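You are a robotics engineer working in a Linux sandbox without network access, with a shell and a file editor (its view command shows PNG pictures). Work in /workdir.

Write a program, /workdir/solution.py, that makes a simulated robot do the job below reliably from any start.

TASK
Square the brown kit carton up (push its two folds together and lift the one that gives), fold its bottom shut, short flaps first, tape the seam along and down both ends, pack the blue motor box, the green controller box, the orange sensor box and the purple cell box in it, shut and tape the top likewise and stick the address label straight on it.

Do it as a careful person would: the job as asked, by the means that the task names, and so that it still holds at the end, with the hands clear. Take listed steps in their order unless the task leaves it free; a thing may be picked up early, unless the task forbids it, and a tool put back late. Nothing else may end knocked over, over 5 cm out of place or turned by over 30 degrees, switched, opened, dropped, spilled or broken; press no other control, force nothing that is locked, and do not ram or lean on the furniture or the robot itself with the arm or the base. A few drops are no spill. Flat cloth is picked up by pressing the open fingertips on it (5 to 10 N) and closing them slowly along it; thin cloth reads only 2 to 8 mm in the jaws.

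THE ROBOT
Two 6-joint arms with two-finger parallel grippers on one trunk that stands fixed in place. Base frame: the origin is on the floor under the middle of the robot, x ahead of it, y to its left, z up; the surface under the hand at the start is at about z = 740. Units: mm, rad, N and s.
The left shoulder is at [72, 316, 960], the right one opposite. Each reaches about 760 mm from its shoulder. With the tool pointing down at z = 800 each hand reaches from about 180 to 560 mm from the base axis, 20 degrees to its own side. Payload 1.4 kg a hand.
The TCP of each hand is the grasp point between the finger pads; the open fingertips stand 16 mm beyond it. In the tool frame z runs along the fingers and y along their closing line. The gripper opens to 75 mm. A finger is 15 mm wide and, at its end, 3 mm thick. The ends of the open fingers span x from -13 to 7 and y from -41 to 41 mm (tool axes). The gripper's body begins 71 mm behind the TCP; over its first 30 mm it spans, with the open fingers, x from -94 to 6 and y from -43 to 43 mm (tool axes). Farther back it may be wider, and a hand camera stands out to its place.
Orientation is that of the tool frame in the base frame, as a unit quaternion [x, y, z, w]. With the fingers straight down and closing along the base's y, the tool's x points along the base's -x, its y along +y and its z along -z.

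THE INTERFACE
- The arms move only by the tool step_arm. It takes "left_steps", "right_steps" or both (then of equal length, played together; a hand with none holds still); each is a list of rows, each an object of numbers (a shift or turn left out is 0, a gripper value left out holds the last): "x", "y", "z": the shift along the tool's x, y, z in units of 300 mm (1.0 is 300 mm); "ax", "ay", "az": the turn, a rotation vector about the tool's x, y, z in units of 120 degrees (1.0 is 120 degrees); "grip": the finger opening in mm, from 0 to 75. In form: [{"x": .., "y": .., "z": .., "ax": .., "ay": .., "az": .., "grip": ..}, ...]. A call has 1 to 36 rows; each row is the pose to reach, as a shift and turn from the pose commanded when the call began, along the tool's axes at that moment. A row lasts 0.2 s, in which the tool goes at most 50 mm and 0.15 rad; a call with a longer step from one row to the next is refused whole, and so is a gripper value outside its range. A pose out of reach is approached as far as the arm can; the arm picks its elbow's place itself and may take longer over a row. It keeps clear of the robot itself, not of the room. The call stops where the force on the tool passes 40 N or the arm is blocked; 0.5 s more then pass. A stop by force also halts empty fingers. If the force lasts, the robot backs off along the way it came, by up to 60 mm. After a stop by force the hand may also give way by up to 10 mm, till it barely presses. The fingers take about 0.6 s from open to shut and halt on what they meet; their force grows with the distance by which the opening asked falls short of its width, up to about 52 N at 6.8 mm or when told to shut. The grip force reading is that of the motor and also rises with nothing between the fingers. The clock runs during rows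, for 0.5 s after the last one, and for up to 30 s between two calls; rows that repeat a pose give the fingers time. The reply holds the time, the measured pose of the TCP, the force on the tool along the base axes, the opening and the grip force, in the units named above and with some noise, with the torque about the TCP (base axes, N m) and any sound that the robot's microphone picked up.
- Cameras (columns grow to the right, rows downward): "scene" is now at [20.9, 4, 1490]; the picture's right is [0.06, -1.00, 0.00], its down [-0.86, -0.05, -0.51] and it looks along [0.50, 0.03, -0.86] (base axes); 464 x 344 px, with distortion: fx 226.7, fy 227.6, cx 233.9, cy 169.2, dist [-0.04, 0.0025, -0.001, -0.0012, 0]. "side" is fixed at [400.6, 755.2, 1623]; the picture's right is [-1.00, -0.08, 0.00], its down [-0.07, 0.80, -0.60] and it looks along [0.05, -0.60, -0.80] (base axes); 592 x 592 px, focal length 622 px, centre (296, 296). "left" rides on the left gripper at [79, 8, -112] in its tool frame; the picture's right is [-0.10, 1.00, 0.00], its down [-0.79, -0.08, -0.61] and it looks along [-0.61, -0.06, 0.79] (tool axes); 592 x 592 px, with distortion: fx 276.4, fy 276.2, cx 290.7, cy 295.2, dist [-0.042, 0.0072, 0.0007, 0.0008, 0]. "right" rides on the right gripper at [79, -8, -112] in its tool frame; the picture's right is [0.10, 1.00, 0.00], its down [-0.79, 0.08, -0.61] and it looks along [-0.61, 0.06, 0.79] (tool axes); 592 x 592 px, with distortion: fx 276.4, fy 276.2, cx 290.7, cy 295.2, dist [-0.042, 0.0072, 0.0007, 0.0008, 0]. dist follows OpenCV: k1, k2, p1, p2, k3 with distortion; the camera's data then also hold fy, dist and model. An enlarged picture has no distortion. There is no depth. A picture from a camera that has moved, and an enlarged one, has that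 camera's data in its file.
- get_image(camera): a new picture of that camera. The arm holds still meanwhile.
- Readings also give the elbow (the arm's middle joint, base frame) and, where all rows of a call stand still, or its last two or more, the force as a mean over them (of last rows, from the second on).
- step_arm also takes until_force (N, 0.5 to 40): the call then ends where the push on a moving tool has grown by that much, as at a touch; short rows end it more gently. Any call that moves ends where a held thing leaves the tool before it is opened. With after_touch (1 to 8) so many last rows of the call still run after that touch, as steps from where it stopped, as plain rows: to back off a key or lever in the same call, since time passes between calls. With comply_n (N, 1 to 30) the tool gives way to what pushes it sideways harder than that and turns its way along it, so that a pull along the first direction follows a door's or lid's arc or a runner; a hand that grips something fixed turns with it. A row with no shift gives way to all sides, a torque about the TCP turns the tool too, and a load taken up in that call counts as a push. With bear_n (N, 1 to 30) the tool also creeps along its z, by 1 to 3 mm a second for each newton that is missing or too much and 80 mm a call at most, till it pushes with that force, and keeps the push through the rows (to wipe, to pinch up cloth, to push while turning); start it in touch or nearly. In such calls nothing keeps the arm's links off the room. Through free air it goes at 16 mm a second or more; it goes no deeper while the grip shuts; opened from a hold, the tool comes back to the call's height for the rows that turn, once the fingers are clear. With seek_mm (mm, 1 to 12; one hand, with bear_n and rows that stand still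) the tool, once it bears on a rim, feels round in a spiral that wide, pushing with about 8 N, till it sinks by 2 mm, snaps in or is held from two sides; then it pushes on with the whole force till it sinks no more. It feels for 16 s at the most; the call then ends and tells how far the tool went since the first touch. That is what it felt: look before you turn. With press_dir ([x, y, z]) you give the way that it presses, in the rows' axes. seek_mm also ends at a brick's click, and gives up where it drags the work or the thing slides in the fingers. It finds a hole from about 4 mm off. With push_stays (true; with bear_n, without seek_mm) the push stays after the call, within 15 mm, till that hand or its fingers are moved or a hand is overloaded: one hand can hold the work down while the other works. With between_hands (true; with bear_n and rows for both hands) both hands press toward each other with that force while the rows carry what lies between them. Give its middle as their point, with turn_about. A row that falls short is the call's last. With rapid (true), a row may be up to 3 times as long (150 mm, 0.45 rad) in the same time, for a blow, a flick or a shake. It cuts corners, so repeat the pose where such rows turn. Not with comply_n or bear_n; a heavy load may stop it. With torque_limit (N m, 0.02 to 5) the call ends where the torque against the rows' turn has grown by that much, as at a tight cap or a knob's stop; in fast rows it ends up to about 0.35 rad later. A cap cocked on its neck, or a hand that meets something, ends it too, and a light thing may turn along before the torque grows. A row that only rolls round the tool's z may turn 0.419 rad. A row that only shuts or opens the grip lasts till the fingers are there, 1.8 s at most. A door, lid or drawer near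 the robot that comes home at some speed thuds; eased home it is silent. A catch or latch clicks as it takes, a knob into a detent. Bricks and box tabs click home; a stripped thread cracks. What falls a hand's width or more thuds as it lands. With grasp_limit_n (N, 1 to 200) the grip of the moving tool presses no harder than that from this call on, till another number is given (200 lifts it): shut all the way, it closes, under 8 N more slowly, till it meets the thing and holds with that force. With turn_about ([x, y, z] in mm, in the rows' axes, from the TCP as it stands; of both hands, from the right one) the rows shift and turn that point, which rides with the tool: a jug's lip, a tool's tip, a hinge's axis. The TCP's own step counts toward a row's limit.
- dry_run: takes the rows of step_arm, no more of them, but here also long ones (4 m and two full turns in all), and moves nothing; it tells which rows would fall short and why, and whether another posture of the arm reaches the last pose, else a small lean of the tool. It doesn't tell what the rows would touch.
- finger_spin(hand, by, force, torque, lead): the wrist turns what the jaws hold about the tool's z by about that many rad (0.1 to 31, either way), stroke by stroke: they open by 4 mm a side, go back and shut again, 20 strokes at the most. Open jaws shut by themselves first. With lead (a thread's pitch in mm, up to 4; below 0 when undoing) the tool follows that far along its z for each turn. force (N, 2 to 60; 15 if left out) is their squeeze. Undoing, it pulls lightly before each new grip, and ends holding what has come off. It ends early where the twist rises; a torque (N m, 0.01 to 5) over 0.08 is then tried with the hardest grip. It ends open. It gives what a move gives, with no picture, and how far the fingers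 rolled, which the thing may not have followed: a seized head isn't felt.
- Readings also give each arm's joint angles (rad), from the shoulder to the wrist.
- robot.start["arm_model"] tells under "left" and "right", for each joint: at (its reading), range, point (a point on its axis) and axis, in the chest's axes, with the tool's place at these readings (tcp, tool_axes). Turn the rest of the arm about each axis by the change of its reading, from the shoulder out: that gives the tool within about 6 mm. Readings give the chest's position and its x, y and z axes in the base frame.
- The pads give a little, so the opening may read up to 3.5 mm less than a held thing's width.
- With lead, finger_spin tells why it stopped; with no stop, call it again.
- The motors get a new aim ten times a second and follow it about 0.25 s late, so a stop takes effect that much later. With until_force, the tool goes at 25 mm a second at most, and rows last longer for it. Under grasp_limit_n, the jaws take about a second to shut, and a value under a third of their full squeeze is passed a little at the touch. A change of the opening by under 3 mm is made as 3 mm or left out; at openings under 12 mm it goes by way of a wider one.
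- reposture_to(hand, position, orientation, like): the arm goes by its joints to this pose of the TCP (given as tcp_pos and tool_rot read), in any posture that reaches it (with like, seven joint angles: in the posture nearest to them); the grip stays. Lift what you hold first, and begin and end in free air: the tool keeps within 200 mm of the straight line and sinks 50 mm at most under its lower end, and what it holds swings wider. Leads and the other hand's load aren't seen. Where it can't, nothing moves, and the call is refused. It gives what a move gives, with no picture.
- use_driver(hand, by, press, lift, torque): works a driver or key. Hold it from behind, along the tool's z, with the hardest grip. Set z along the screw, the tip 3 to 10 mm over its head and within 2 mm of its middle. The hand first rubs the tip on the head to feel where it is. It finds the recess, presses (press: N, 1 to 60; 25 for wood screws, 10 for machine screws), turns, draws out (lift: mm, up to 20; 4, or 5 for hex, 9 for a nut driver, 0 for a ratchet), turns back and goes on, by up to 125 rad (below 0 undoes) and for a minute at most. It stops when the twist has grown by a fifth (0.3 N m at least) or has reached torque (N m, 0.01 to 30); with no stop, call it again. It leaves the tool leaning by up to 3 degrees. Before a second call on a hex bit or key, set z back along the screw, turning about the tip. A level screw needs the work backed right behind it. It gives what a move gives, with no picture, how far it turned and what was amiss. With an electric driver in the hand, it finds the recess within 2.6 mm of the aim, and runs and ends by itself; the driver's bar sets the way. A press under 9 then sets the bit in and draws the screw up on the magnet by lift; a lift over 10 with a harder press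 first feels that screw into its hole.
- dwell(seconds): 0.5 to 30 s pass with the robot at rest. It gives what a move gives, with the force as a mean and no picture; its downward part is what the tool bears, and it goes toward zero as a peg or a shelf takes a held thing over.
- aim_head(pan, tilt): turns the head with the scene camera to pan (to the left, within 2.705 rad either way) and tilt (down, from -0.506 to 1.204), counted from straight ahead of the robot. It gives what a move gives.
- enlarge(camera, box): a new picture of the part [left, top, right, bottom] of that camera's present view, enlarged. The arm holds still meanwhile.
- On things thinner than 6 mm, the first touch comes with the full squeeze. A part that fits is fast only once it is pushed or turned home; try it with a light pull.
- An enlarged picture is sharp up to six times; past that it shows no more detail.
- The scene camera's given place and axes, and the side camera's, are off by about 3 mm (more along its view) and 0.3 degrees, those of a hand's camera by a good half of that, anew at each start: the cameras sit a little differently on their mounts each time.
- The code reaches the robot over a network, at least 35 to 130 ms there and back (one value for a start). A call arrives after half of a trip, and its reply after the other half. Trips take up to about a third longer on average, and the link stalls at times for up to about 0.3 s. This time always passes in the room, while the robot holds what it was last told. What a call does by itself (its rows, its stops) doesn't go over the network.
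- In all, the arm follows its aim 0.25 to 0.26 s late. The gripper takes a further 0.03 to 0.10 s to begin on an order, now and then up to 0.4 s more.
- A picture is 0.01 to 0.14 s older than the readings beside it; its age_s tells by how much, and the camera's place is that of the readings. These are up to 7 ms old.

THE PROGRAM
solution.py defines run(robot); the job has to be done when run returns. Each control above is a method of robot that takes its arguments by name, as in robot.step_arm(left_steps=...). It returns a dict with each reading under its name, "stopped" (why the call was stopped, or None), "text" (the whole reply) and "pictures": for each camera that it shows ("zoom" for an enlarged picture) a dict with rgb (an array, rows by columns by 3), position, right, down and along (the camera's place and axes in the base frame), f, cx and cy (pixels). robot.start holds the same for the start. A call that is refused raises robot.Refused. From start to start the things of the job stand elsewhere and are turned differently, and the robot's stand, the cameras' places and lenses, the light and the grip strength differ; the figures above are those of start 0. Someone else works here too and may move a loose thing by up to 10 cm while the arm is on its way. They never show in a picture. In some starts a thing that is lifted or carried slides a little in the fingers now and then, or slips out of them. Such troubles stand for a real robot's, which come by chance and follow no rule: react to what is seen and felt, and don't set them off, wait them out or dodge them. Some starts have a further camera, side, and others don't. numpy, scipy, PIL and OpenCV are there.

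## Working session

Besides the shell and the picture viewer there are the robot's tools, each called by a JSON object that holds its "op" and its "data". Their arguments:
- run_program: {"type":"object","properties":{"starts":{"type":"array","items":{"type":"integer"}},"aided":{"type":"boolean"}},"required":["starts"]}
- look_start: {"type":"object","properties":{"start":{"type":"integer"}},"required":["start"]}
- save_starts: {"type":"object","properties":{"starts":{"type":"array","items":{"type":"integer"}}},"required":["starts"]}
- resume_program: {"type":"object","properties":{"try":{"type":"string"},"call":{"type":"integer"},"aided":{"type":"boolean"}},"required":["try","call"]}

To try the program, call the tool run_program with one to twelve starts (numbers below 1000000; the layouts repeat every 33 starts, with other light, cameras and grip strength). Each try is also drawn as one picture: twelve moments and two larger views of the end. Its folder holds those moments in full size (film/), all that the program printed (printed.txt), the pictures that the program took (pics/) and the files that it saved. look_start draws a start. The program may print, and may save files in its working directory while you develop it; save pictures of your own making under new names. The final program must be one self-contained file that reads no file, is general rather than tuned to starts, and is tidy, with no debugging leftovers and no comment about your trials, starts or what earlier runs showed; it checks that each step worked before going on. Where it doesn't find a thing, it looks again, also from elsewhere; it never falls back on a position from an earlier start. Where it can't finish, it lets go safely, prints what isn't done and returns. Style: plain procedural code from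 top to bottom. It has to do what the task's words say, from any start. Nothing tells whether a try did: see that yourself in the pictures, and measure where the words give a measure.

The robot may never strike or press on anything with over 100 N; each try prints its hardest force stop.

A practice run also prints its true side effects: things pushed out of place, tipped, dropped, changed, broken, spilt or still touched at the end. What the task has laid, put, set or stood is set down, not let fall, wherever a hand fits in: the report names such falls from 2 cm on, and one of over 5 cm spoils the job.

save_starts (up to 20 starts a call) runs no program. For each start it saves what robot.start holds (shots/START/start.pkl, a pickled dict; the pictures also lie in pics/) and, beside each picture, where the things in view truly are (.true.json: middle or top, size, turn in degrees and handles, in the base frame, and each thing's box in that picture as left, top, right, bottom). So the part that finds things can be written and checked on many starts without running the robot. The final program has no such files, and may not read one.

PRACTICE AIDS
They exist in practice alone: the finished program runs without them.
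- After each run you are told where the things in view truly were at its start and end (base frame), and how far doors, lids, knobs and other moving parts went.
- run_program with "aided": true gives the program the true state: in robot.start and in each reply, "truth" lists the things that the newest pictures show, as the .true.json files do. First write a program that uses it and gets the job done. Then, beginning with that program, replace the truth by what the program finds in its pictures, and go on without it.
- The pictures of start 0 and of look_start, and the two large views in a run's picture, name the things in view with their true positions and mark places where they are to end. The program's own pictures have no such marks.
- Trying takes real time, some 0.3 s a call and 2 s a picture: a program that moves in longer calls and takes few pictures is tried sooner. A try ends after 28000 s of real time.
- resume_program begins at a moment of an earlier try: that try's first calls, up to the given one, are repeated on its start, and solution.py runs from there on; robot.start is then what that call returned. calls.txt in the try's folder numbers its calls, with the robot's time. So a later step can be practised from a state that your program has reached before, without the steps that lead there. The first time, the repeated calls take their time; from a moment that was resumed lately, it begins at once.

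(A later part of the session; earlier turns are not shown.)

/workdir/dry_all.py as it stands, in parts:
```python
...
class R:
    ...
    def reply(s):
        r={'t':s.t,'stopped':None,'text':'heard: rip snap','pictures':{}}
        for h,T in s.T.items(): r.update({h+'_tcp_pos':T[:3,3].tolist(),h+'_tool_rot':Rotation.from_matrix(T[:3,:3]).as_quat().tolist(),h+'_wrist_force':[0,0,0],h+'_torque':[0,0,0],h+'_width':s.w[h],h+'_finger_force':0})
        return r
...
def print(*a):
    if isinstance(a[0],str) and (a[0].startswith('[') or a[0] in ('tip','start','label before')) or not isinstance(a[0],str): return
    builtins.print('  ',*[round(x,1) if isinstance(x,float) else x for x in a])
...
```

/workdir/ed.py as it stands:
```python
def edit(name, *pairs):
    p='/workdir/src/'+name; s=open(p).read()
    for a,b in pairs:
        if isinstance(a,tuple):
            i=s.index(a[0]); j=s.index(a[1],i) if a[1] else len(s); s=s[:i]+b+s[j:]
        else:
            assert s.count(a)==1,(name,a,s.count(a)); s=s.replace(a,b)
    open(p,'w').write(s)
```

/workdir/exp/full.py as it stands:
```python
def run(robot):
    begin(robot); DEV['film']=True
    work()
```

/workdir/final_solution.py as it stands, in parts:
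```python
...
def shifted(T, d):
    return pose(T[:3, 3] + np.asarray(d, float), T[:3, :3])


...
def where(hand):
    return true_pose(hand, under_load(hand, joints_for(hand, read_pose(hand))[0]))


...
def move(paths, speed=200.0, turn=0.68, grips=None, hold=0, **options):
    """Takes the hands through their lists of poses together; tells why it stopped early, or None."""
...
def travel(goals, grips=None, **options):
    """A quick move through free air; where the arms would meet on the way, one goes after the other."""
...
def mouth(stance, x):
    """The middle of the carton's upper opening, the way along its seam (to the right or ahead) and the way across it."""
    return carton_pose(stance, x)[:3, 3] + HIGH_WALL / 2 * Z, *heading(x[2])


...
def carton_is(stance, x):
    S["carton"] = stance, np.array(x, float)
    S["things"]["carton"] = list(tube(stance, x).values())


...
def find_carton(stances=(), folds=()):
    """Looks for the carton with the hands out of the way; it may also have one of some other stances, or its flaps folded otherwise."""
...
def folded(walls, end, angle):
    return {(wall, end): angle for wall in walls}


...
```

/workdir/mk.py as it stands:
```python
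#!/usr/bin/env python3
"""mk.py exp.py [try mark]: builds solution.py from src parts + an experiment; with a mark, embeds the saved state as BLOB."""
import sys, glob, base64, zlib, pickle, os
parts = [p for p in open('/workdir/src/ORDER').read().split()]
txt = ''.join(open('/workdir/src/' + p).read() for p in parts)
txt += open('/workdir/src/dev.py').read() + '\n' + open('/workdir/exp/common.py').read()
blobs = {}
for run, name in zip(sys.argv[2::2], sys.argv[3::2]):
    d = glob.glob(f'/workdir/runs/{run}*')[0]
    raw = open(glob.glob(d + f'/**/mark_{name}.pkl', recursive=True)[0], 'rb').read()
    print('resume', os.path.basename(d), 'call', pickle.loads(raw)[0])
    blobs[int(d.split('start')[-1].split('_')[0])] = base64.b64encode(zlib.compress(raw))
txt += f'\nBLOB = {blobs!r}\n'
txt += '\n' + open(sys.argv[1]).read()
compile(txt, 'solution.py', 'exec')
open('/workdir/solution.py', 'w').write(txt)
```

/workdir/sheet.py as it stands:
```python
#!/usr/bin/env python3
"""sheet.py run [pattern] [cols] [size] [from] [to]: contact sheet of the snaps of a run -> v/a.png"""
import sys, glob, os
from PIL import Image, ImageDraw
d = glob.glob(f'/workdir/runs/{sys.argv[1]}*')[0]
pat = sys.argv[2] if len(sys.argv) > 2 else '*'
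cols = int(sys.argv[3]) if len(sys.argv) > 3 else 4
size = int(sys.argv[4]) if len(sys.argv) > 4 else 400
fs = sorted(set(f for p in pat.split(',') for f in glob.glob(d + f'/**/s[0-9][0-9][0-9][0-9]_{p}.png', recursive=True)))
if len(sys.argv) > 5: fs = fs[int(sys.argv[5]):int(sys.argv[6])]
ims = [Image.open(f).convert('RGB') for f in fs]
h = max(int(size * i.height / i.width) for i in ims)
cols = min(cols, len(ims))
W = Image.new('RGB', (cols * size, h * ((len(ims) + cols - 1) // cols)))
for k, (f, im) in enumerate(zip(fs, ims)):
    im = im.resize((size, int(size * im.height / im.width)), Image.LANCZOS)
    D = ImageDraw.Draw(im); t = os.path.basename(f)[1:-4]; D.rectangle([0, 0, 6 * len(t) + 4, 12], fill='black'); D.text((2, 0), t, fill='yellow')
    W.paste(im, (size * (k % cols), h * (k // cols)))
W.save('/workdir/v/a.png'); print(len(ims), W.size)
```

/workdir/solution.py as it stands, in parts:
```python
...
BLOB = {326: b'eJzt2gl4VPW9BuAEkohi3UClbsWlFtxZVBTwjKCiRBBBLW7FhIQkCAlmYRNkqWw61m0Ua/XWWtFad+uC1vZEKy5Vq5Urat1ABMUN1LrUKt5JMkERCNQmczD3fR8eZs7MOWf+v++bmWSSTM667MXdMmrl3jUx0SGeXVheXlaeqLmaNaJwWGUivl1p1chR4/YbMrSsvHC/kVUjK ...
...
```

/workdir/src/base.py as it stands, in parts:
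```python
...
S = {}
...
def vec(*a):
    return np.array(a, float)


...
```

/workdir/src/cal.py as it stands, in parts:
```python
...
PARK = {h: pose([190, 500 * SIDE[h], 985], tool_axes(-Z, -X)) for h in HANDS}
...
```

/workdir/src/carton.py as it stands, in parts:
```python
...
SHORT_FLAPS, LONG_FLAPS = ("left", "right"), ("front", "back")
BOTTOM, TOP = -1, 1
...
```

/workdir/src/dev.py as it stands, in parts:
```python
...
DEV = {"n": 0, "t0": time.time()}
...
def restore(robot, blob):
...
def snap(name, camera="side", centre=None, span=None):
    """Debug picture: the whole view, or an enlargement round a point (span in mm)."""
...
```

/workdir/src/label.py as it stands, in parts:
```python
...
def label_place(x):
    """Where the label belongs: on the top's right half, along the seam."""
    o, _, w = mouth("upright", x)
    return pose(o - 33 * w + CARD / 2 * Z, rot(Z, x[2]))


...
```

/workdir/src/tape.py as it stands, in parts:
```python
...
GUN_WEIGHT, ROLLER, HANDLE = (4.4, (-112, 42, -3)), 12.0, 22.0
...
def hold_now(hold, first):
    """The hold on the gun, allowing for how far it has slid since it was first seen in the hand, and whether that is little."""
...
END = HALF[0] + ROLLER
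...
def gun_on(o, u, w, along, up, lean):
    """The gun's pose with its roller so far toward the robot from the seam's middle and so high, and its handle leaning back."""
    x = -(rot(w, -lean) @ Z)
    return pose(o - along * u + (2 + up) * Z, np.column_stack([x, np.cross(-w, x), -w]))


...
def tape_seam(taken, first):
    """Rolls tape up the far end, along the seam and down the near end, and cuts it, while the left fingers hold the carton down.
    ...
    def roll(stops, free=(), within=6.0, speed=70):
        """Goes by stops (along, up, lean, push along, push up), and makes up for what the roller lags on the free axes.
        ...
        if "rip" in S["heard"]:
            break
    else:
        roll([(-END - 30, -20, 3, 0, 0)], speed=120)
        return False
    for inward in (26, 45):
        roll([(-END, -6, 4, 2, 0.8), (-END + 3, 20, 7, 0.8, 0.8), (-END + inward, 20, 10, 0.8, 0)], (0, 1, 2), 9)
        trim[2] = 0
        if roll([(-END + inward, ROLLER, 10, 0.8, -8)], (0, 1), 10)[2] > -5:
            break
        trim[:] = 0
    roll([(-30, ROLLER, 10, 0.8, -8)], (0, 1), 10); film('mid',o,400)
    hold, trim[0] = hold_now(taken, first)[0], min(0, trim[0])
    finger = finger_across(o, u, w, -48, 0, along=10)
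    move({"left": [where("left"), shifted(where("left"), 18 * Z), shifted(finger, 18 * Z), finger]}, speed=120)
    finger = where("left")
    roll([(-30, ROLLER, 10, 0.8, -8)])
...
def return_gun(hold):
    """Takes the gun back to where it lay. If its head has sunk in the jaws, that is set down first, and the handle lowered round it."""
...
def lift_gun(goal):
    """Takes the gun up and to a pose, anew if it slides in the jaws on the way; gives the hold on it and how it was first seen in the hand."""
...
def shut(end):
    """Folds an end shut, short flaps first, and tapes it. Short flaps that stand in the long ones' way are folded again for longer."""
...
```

```bash
cd /workdir && sed -i 's/return pose(o - 33 \* w + CARD/return pose(o - 27 * w + CARD/' src/label.py && cat > exp/s2.py <<'E'
def run(robot):
    restore(robot, BLOB); DEV['film']=True
    stance, x = S["carton"]
    o, u, w = mouth(stance, x)
    carton_is(stance, x - vec(*(17 * w[:2]), 0, 0))
    taken, first = lift_gun(shifted(gun_on(o, u, w, -END - 30, -20, 3), -60 * w))
    whole = tape_seam(taken, first); print('WHOLE', whole)
    move({"left": [where("left"), shifted(where("left"), 65 * Z)]}, speed=120)
    travel({"left": PARK["left"]})
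    return_gun(hold_now(taken, first)[0])
    find_carton(folds=[folded(LONG_FLAPS, BOTTOM, 50)])
    print(S["flaps"]); snap('first', 'scene', o, 420)
    shut(BOTTOM)
    snap('second', 'scene', o, 420)
E
./mk.py exp/s2.py 099_start326 long-1
```

```text
resume 099_start326 call 180
```

{"op": "resume_program", "data": {"try": "099_start326", "call": 180, "aided": true}}

```text
start 326: the program ran to its end; ended at 434 s after 120 calls; force stops 0; side effects: none; picture: runs/106_start326/film.png
truly, at the start (base frame, mm): brown kit carton middle [476.0, 46.0, 742.0], turned -80.0 degrees; blue motor box middle [387.0, 388.0, 762.0], turned 89.0 degrees; brown kit carton inside top [432.0, 38.0, 818.0], turned -80.0 degrees; green controller box middle [397.0, 487.0, 759.0], turned 82.0 degrees; orange sensor box middle [494.0, 380.0, 760.0], turned 80.0 degrees; purple cell box middle [504.0, 479.0, 759.0], turned 91.0 degrees; address label middle [540.0, -463.0, 815.0], turned -76.0 degrees; label feeder middle [565.0, -456.0, 777.0], turned -76.0 degrees; brown kit carton right bottom flap middle [426.0, -151.0, 744.0], turned to -0.0 degrees (shut 90.0, open 0.0); order board middle [448.0, 433.0, 744.0], turned 86.0 degrees; red tape gun middle [553.0, -290.0, 769.0], turned 5.0 degrees; brown kit carton back bottom flap middle [415.0, -118.0, 751.0], turned to 0.0 degrees (shut 90.0, open 0.0); brown kit carton back wall middle [503.0, -102.0, 751.0], turned to 178.0 degrees (shut 90.0, open 0.0)
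truly, at the end (base frame, mm): brown kit carton middle [405.0, -66.0, 866.0], turned -19.0 degrees; blue motor box middle [387.0, 388.0, 762.0], turned 89.0 degrees; brown kit carton inside top [430.0, 7.0, 911.0], turned -19.0 degrees; green controller box middle [397.0, 487.0, 759.0], turned 82.0 degrees; orange sensor box middle [494.0, 380.0, 760.0], turned 80.0 degrees; purple cell box middle [504.0, 479.0, 759.0], turned 91.0 degrees; address label middle [540.0, -463.0, 815.0], turned -76.0 degrees; red tape gun middle [399.0, -475.0, 769.0], turned 72.0 degrees; order board middle [448.0, 433.0, 744.0], turned 86.0 degrees; label feeder middle [565.0, -456.0, 777.0], turned -76.0 degrees
truly, parts that move: brown kit carton right bottom flap turns from 90 (shut) to 0 (open) degrees: -0 at the start, -0 to 96.5 on the way, 96.4 at the end; brown kit carton back bottom flap turns from 90 (shut) to 0 (open) degrees: 0 at the start, 0 to 90.5 on the way, 90.5 at the end; brown kit carton back wall turns from 90 (shut) to 0 (open) degrees: 178 at the start, 92.5 to 178 on the way, 92.5 at the end; brown kit carton left bottom flap turns from 90 (shut) to 0 (open) degrees: 97.8 at the start, 94.8 to 99.1 on the way, 94.8 at the end; brown kit carton front bottom flap turns from 90 (shut) to 0 (open) degrees: 90.5 at the start, 90.4 to 90.6 on the way, 90.4 at the end; brown kit carton left wall turns from 90 (shut) to 0 (open) degrees: 87.4 at the start, 87.4 to 87.5 on the way, 87.5 at the end; brown kit carton left top flap turns from 90 (shut) to 0 (open) degrees: 0.6 at the start, 0.5 to 0.6 on the way, 0.5 at the end; brown kit carton front top flap turns from 90 (shut) to 0 (open) degrees: 4.3 at the start, 1.1 to 4.6 on the way, 1.8 at the end
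```

```bash
cd /workdir && sed -E 's/ roll -?[0-9]+ trim/ trim/; s/ F \[[^]]*\]//' runs/106_start326/out.txt | cut -c1-190; ./sheet.py 106 's*' 4 420
```

```text
[183] SEEN gun [ 386.  -480.7   72.4] ([387.0, -482.0, 769.0], 72.0, 0)
[185] at gun r tip [ 384.9 -537.2  747.7] off [-1.1 -2.4  2.4] roff [-0.  -0.  -0.4] w 50.0 m 0.69 
[186] gripped r tip [ 385.1 -536.7  747.1] off [-0.9 -1.9  1.7] roff [-0.  -0.1 -0.1] w 21.8 m 0.69 
in hand [ 1.2 -1.1 -2.1] 0.991298510302037
in hand [ 1.  -1.2 -1.9] 0.9914965970727825
in hand [ 3.   2.  -4.5] 0.986516592330528
in hand [ 3.   2.  -4.5] 0.9851582540134309
[194] [-139.5  -58.     3.     0.     0. ] at [-144.    -3.6  -60.6] lean 3 trim [0. 0. 0.] L [51.1  8.2  3.5] apart 162 []
[195] [-125.5  -58.     3.     6.     0. ] at [-124.2   -6.5  -55.1] lean 2 trim [ 0.  -0.   0.2] L [50.5  7.5  4.5] apart 147 []
[196] [-125.5  -13.     3.     6.     0.8] at [-123.3   -4.6  -16.5] lean 2 trim [ 0.  -0.   0.2] L [50.5  7.6  4.6] apart 144 []
[197] [-139.5  -58.     3.     0.     0. ] at [-146.2   -5.3  -56.3] lean 4 trim [0.  0.2 0.6] L [52.   8.5  3. ] apart 163 []
[198] [-125.5  -58.     3.     7.5    0. ] at [-123.1   -7.1  -54.3] lean 2 trim [0.  0.1 0.4] L [50.6  7.7  4.9] apart 146 []
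[199] [-125.5  -13.     3.     7.5    0.8] at [-121.7   -4.1  -17. ] lean 2 trim [0.  0.1 0.4] L [50.4  7.8  4.8] apart 143 []
[200] [-139.5  -58.     3.     0.     0. ] at [-146.6   -5.5  -52.5] lean 4 trim [0.  0.3 0.8] L [50.8  8.1  2.7] apart 162 []
[201] [-125.5  -58.     3.     9.     0. ] at [-124.    -8.2  -54.6] lean 3 trim [ 0.  -0.1  0.2] L [49.4  8.1  5. ] apart 145 []
[202] [-125.5  -13.     3.     9.     0.8] at [-121.8   -3.7  -18.8] lean 2 trim [ 0.  -0.1  0.2] L [49.6  8.2  5. ] apart 144 ['heard: rip']
[203] [-99.5  20.   10.    0.8   0. ] at [-91.8  -7.4  22.6] lean 9 trim [0.  0.2 0.8] L [49.2  7.6  3.2] apart 99 []
[204] [-99.5  12.   10.    0.8  -8. ] at [-88.6  -3.2  12.6] lean 8 trim [-0.4  0.4  0. ] L [49.   7.4  3.1] apart 98 ['heard: snap, rip']
[205] [-99.5  12.   10.    0.8  -8. ] at [-89.4  -2.6  12.7] lean 8 trim [-0.8  0.4  0. ] L [49.1  7.5  3.1] apart 98 []
[206] [-99.5  12.   10.    0.8  -8. ] at [-89.6  -2.5  12.7] lean 8 trim [-1.2  0.3  0. ] L [49.1  7.5  3.1] apart 98 []
[207] [-30.   12.   10.    0.8  -8. ] at [-45.3   5.1  13.1] lean 11 trim [-1.6  0.2  0. ] L [49.1  7.5  3.1] apart 53 []
[208] [-30.   12.   10.    0.8  -8. ] at [-42.3   3.4  12.7] lean 11 trim [-0.8 -0.9  0. ] L [49.   7.5  3.1] apart 51 []
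[209] [-30.   12.   10.    0.8  -8. ] at [-33.    2.4  12.4] lean 10 trim [-0.2 -1.7  0. ] L [49.   7.4  3. ] apart 43 []
[211] mid carton ([403.0, -68.0, 866.0], -19.0, 90) bbf=86.1 bw=92.5 fbf=90.6 ftf=4.4 lbf=99.0 lw=87.5 rbf=96.5
in hand [ 2.9  2.4 -3.9] 0.987412216565569
[214] [-30.   12.   10.    0.8  -8. ] at [-12.7  -5.2  12.8] lean 8 trim [ 0.  -2.3  0. ] L [-14.8 -48.8   4.7] apart 11 []
[215] [82.5 12.  45.   0.8 -7. ] at [100.3 -15.2  12.9] lean 42 trim [ 0.  -2.3  0. ] L [-14.9 -48.8   4.6] apart 52 ['heard: snap, rip, rip']
[216] [82.5 12.  45.   0.8 -7. ] at [ 96.5 -13.1  12.4] lean 43 trim [-1.1 -1.8  0. ] L [-14.9 -48.8   4.6] apart 51 []
[217] [82.5 12.  45.   0.8 -7. ] at [86.9 -5.2 12.2] lean 44 trim [-1.8 -1.2  0. ] L [-14.9 -48.8   4.6] apart 52 ['heard: rip']
[218] [100.5  12.   50.    0.8  -7. ] at [93.3  4.7 12.9] lean 50 trim [-2.1 -1.1  0. ] L [-15.  -48.7   4.6] apart 69 []
[219] [139.5 -19.   50.    0.   -0.5] at [128.6   2.7 -11.6] lean 52 trim [-2.1 -1.1  0. ] L [-15.1 -48.5   4.2] apart 96 []
[220] [139.5 -19.   50.    0.   -0.5] at [133.4  -0.7 -14.4] lean 51 trim [-1.7 -1.5 -0.7] L [-15.2 -48.5   4.2] apart 97 []
[221] [139.5 -19.   50.    0.   -0.5] at [138.6  -1.4 -17.8] lean 50 trim [-1.1 -1.3 -0.8] L [-15.2 -48.5   4.2] apart 100 []
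[222] [125.5 -19.   50.   -6.    0. ] at [123.    0.5 -17.4] lean 51 trim [ 0.  -1.4 -1. ] L [  8.1 -34.9   4.1] apart 80 []
[223] [125.5 -58.   50.   -6.   -0.8] at [123.5   2.  -57.8] lean 51 trim [ 0.  -1.4 -1. ] L [  8.1 -34.9   4.1] apart 82 []
[224] down carton ([405.0, -64.0, 866.0], -19.0, 90) bbf=90.5 bw=92.5 fbf=90.4 ftf=1.1 lbf=95.4 lw=87.5 rbf=96.5
[225] [125.5 -58.   41.   -5.    0. ] at [122.8   1.6 -61.3] lean 42 trim [ 0.  -1.8 -1.1] L [  8.  -35.8   4.1] apart 70 ['heard: snap']
[226] [165.5  45.   28.    0.    0. ] at [166.   -4.8  47.2] lean 28 trim [0. 0. 0.] L [  8.1 -36.2   4.6] apart 82 []
[227] off carton ([405.0, -64.0, 866.0], -19.0, 90) bbf=90.5 bw=92.5 fbf=90.4 lbf=95.1 lw=87.5 rbf=96.5 rw=87.5
WHOLE False
in hand [ 3.5  3.3 -2. ] 0.9939386322463768
[234] laid r tip [ 393.9 -529.8  760. ] off [11.6 12.2 23.3] roff [ 4.4 -4.3 -0.8] w 21.8 m 0.68 
[238] SEEN bottom up [437.4   4.9 -18.6  89.1] share 0.87 
{('left', -1): 90, ('right', -1): 90, ('front', -1): 90, ('back', -1): 90}
[241] stayed [-0.1 -0.4 -0.3 -0.1] 0.85 was [-0.  -0.2 -0.3 -0.2] 0.87
[243] 43 4.0 {'l': ([-10.0, -3.0], 0.5), 'r': ([-5.0, 2.0], 0.5)} carton ([405.0, -64.0, 866.0], -19.0, 90) bbf=90.5 bw=92.5 fbf=90.4 ftf=1.1 lbf=95.0 lw=87.5 rbf=96.5 rw=87.5
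[244] 58 3.0 {'l': ([-7.0, 1.0], 0.1), 'r': ([-4.0, 5.0], 0.3)} carton ([405.0, -64.0, 866.0], -19.0, 90) bbf=90.5 bw=92.5 fbf=90.4 ftf=1.1 lbf=95.0 lw=87.5 rbf=96.5 rw=87.5
[245] 74 3.0 {'l': ([-7.0, 5.0], 0.0), 'r': ([-6.0, 9.0], 0.4)} carton ([405.0, -64.0, 866.0], -19.0, 90) bbf=90.5 bw=92.5 fbf=90.4 ftf=1.2 lbf=95.0 lw=87.5 rbf=96.5 rw=87.5
[246] 74 3.0 {'l': ([-8.0, 2.0], 0.3), 'r': ([-7.0, 7.0], 1.2)} carton ([405.0, -64.0, 866.0], -19.0, 90) bbf=90.5 bw=92.5 fbf=90.4 ftf=1.1 lbf=94.9 lw=87.5 rbf=96.5 rw=87.5
[247] 90 3.0 {'l': ([7.0, 0.0], 0.2), 'r': ([7.0, -2.0], 1.2)} carton ([405.0, -64.0, 866.0], -19.0, 90) bbf=90.5 bw=92.5 fbf=90.4 ftf=1.1 lbf=94.9 lw=87.5 rbf=96.5 rw=87.5
[249] both l tip [386.6  -5.9 932.4] off [ 25.6 -27.6  75.5] roff [-10.8 -11.8  -4.7] w 0.0 m 0.67 
[249] both r tip [464.  -32.1 928.5] off [22.3 19.  46.1] roff [ 6.2 -8.5  1.8] w 69.8 m 0.96 
tip -47.658978697936945 -24.433878949995435 6.156689066278659
== mark long-1 call 250 t 360.4
[253] SEEN gun [ 397.9 -473.8   72.2] ([399.0, -475.0, 769.0], 72.0, 0)
[256] at gun r tip [ 396.3 -529.   748. ] off [-2.2 -0.7  1.9] roff [ 0.1 -0.1  0.1] w 49.8 m 0.68 
[257] gripped r tip [ 397.2 -529.1  748.1] off [-1.3 -0.9  2. ] roff [-0.1 -0.  -0. ] w 21.8 m 0.68 
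in hand [ 1.1 -0.9 -2.5] 0.9903533040825767
in hand [ 1.5 -1.  -1.9] 0.9916657515174837
in hand [ 3.2  2.2 -4. ] 0.9890630787201915
in hand [ 3.   1.6 -4.3] 0.9909599426782549
[265] [-139.5  -58.     3.     0.     0. ] at [-142.4   -3.2  -60.1] lean 3 trim [0. 0. 0.] L [48.5 25.1  3.7] apart 153 []
[266] [-125.5  -58.     3.     6.     0. ] at [-126.2   -4.8  -56.2] lean 3 trim [ 0.  -0.1  0.1] L [48.4 24.8  4.4] apart 140 []
[267] [-125.5  -13.     3.     6.     0.8] at [-124.7   -4.5  -15.2] lean 2 trim [ 0.  -0.1  0.1] L [48.4 24.7  4.4] apart 144 ['heard: rip']
[268] [-99.5  20.   10.    0.8   0. ] at [-87.5  -4.2  19.3] lean 8 trim [ 0.  -0.   0.3] L [47.7 24.8  4.6] apart 94 []
[269] [-99.5  20.   10.    0.8   0. ] at [-97.   -3.7  20.2] lean 10 trim [-0.5 -0.1  0.1] L [47.7 24.8  4.6] apart 101 []
[270] [-99.5  12.   10.    0.8  -8. ] at [-86.5  -0.9  11.8] lean 8 trim [-0.7 -0.3  0. ] L [47.6 24.8  4.5] apart 93 ['heard: rip']
[271] [-99.5  12.   10.    0.8  -8. ] at [-87.3  -0.3  11.9] lean 8 trim [-1.1 -0.5  0. ] L [47.6 24.8  4.5] apart 94 []
[272] [-99.5  12.   10.    0.8  -8. ] at [-87.3  -1.2  11.9] lean 8 trim [-1.6 -0.9  0. ] L [47.5 24.8  4.5] apart 94 []
[273] [-30.   12.   10.    0.8  -8. ] at [-48.   -0.7  12.4] lean 12 trim [-2.  -1.1  0. ] L [47.6 24.8  4.5] apart 47 ['heard: rip']
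[274] [-30.   12.   10.    0.8  -8. ] at [-39.8  -2.6  12.7] lean 11 trim [-1.2 -1.6  0. ] L [47.6 24.8  4.5] apart 41 []
[275] mid carton ([404.0, -67.0, 866.0], -19.0, 90) bbf=90.5 bw=92.5 fbf=90.5 ftf=3.3 lbf=95.0 lw=87.5 rbf=96.4
in hand [ 3.3  2.1 -4.2] 0.9891417332828052
[278] [-30.   12.   10.    0.8  -8. ] at [-30.1  -3.5  12.3] lean 10 trim [-0.8 -1.7  0. ] L [-14.6 -47.3   4.7] apart 16 ['heard: rip']
[279] [82.5 12.  45.   0.8 -7. ] at [86.9 -3.8 11.8] lean 44 trim [-0.8 -1.7  0. ] L [-15.8 -48.7   4.4] apart 52 ['heard: rip, rip, rip']
[280] [100.5  12.   50.    0.8  -7. ] at [101.8  -1.4  12.1] lean 49 trim [-1.1 -1.6  0. ] L [-15.8 -48.7   4.4] apart 71 ['heard: rip']
[281] [139.5 -19.   50.    0.   -0.5] at [139.5  -7.6 -10.4] lean 50 trim [-1.1 -1.6  0. ] L [-16.  -48.8   3.2] apart 99 []
[282] [139.5 -19.   50.    0.   -0.5] at [140.2  -4.6 -14.6] lean 50 trim [-1.1 -1.5 -0.6] L [-16.1 -48.7   3.3] apart 101 []
[283] [125.5 -19.   50.   -6.    0. ] at [122.6  -1.1 -16.2] lean 51 trim [ 0.  -1.5 -1. ] L [  5.5 -38.    2.7] apart 82 ['heard: rip']
[284] [125.5 -58.   50.   -6.   -0.8] at [123.2   0.3 -58.7] lean 51 trim [ 0.  -1.5 -1. ] L [  5.4 -37.4   3.2] apart 83 ['heard: rip']
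[285] down carton ([405.0, -66.0, 866.0], -19.0, 90) bbf=90.5 bw=92.5 fbf=90.4 lbf=95.1 lw=87.5 rbf=96.4
[286] [125.5 -58.   41.   -5.    0. ] at [122.6  -1.1 -61. ] lean 42 trim [ 0.  -1.7 -1. ] L [  5.1 -37.5   3.3] apart 71 ['heard: snap']
[287] [165.5  45.   28.    0.    0. ] at [166.2  -4.   47.1] lean 28 trim [0. 0. 0.] L [ -4.  -42.    4.9] apart 88 []
[288] off carton ([405.0, -66.0, 866.0], -19.0, 90) bbf=90.5 bw=92.5 fbf=90.4 lbf=94.9 lw=87.5 rbf=96.4 rw=87.5
WHOLE True
in hand [ 3.1  2.3 -2.7] 0.9909609008383885
[295] laid r tip [ 397.2 -529.4  749.5] off [-1.9 -4.2  5.8] roff [-0.6 -0.  -0.3] w 21.8 m 0.69 
[299] SEEN bottom up [436.7   3.5 -18.5  88.3] share 0.88 
1 (420, 315)
```

View /workdir/v/a.png

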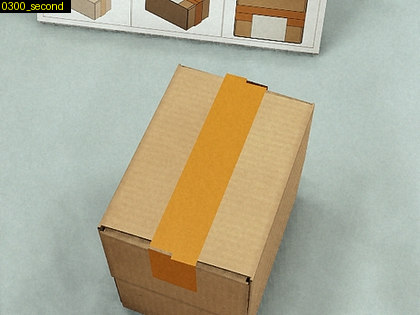

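```bash
cd /workdir && PYTHONPATH=. python3 - <<'E'
from ed import edit
edit('tape.py',('if roll([(-END + inward, ROLLER, 10, 0.8, -8)], (0, 1), 10)[2] > -5:','if roll([(-END + inward, ROLLER, 10, 0.8, -8)], (0, 1), 16)[2] > -5:'))
E
sed -i "s/'text':'heard: rip snap'/'text':'heard: rip'/" dry_all.py
python3 dry_all.py 3 20 2>&1 | tail -30; ./mk.py exp/full.py
```

```text
   turn lying [445.  10. -90.  90.] [420.   0. -90.  90.] 36.0
   bring [420.   0. -90.  90.] [430.   0. -22.  90.] 25.0
   slide [420.   0. -90.  90.] [430.   0. -22.  90.] left [-1, -1, 40] 25.0
   trim {'left': np.float64(2.0), 'right': np.float64(2.0000000000000027)}
   WHOLE True
   turn bottom up [430.   0. -22.  90.] [420.  -25.   -3.2  90. ] 35.0
   turn on end [420.  -25.   -3.2  90. ] [420.   0.   0.  90.] 36.0
   bring [ 420.    0. -180.   90.] [ 400.    0. -105.   90.] 11.7
   slide [ 420.    0. -180.   90.] [ 400.    0. -105.   90.] right [-1, 1, 40] 25.0
   pick blue 0 0 0 0 10.2
   high 0.0
   pick green 0 0 0 0 6.0
   high 0.0
   pick orange 180 0 0 0 6.2
   high 0.0
   pick purple 0 0 0 0 6.0
   high 0.0
   bring [ 400.    0. -105.   90.] [430.   0. -22.  90.] 11.4
   slide [ 400.    0. -105.   90.] [430.   0. -22.  90.] left [-1, -1, 40] 25.0
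   trim {'left': np.float64(2.0), 'right': np.float64(2.0000000000000027)}
   WHOLE True
   gun to [ 536.4 -398.9   -5.2]
   pinch (15, 25) 25.0
   slide till [430.   0. -22.  90.] [420.  20.  32.  90.] 25.0
   tips upright [430.   0. -22.  90.] [420.  20.  32.  90.] {'left': (np.float64(25.0), (0, 0, -40)), 'right': (np.float64(25.0), (0, 0, -40))}
   lags {'left': array([ 0.,  0., -0.]), 'right': array([-0.,  0.,  0.])}
   lags {'left': array([ 0.,  0., -0.]), 'right': array([-0.,  0.,  0.])}
   lags {'left': array([ 0.,  0., -0.]), 'right': array([-0.,  0.,  0.])}
   done
   sim 547 s, calls 287, real 26
```

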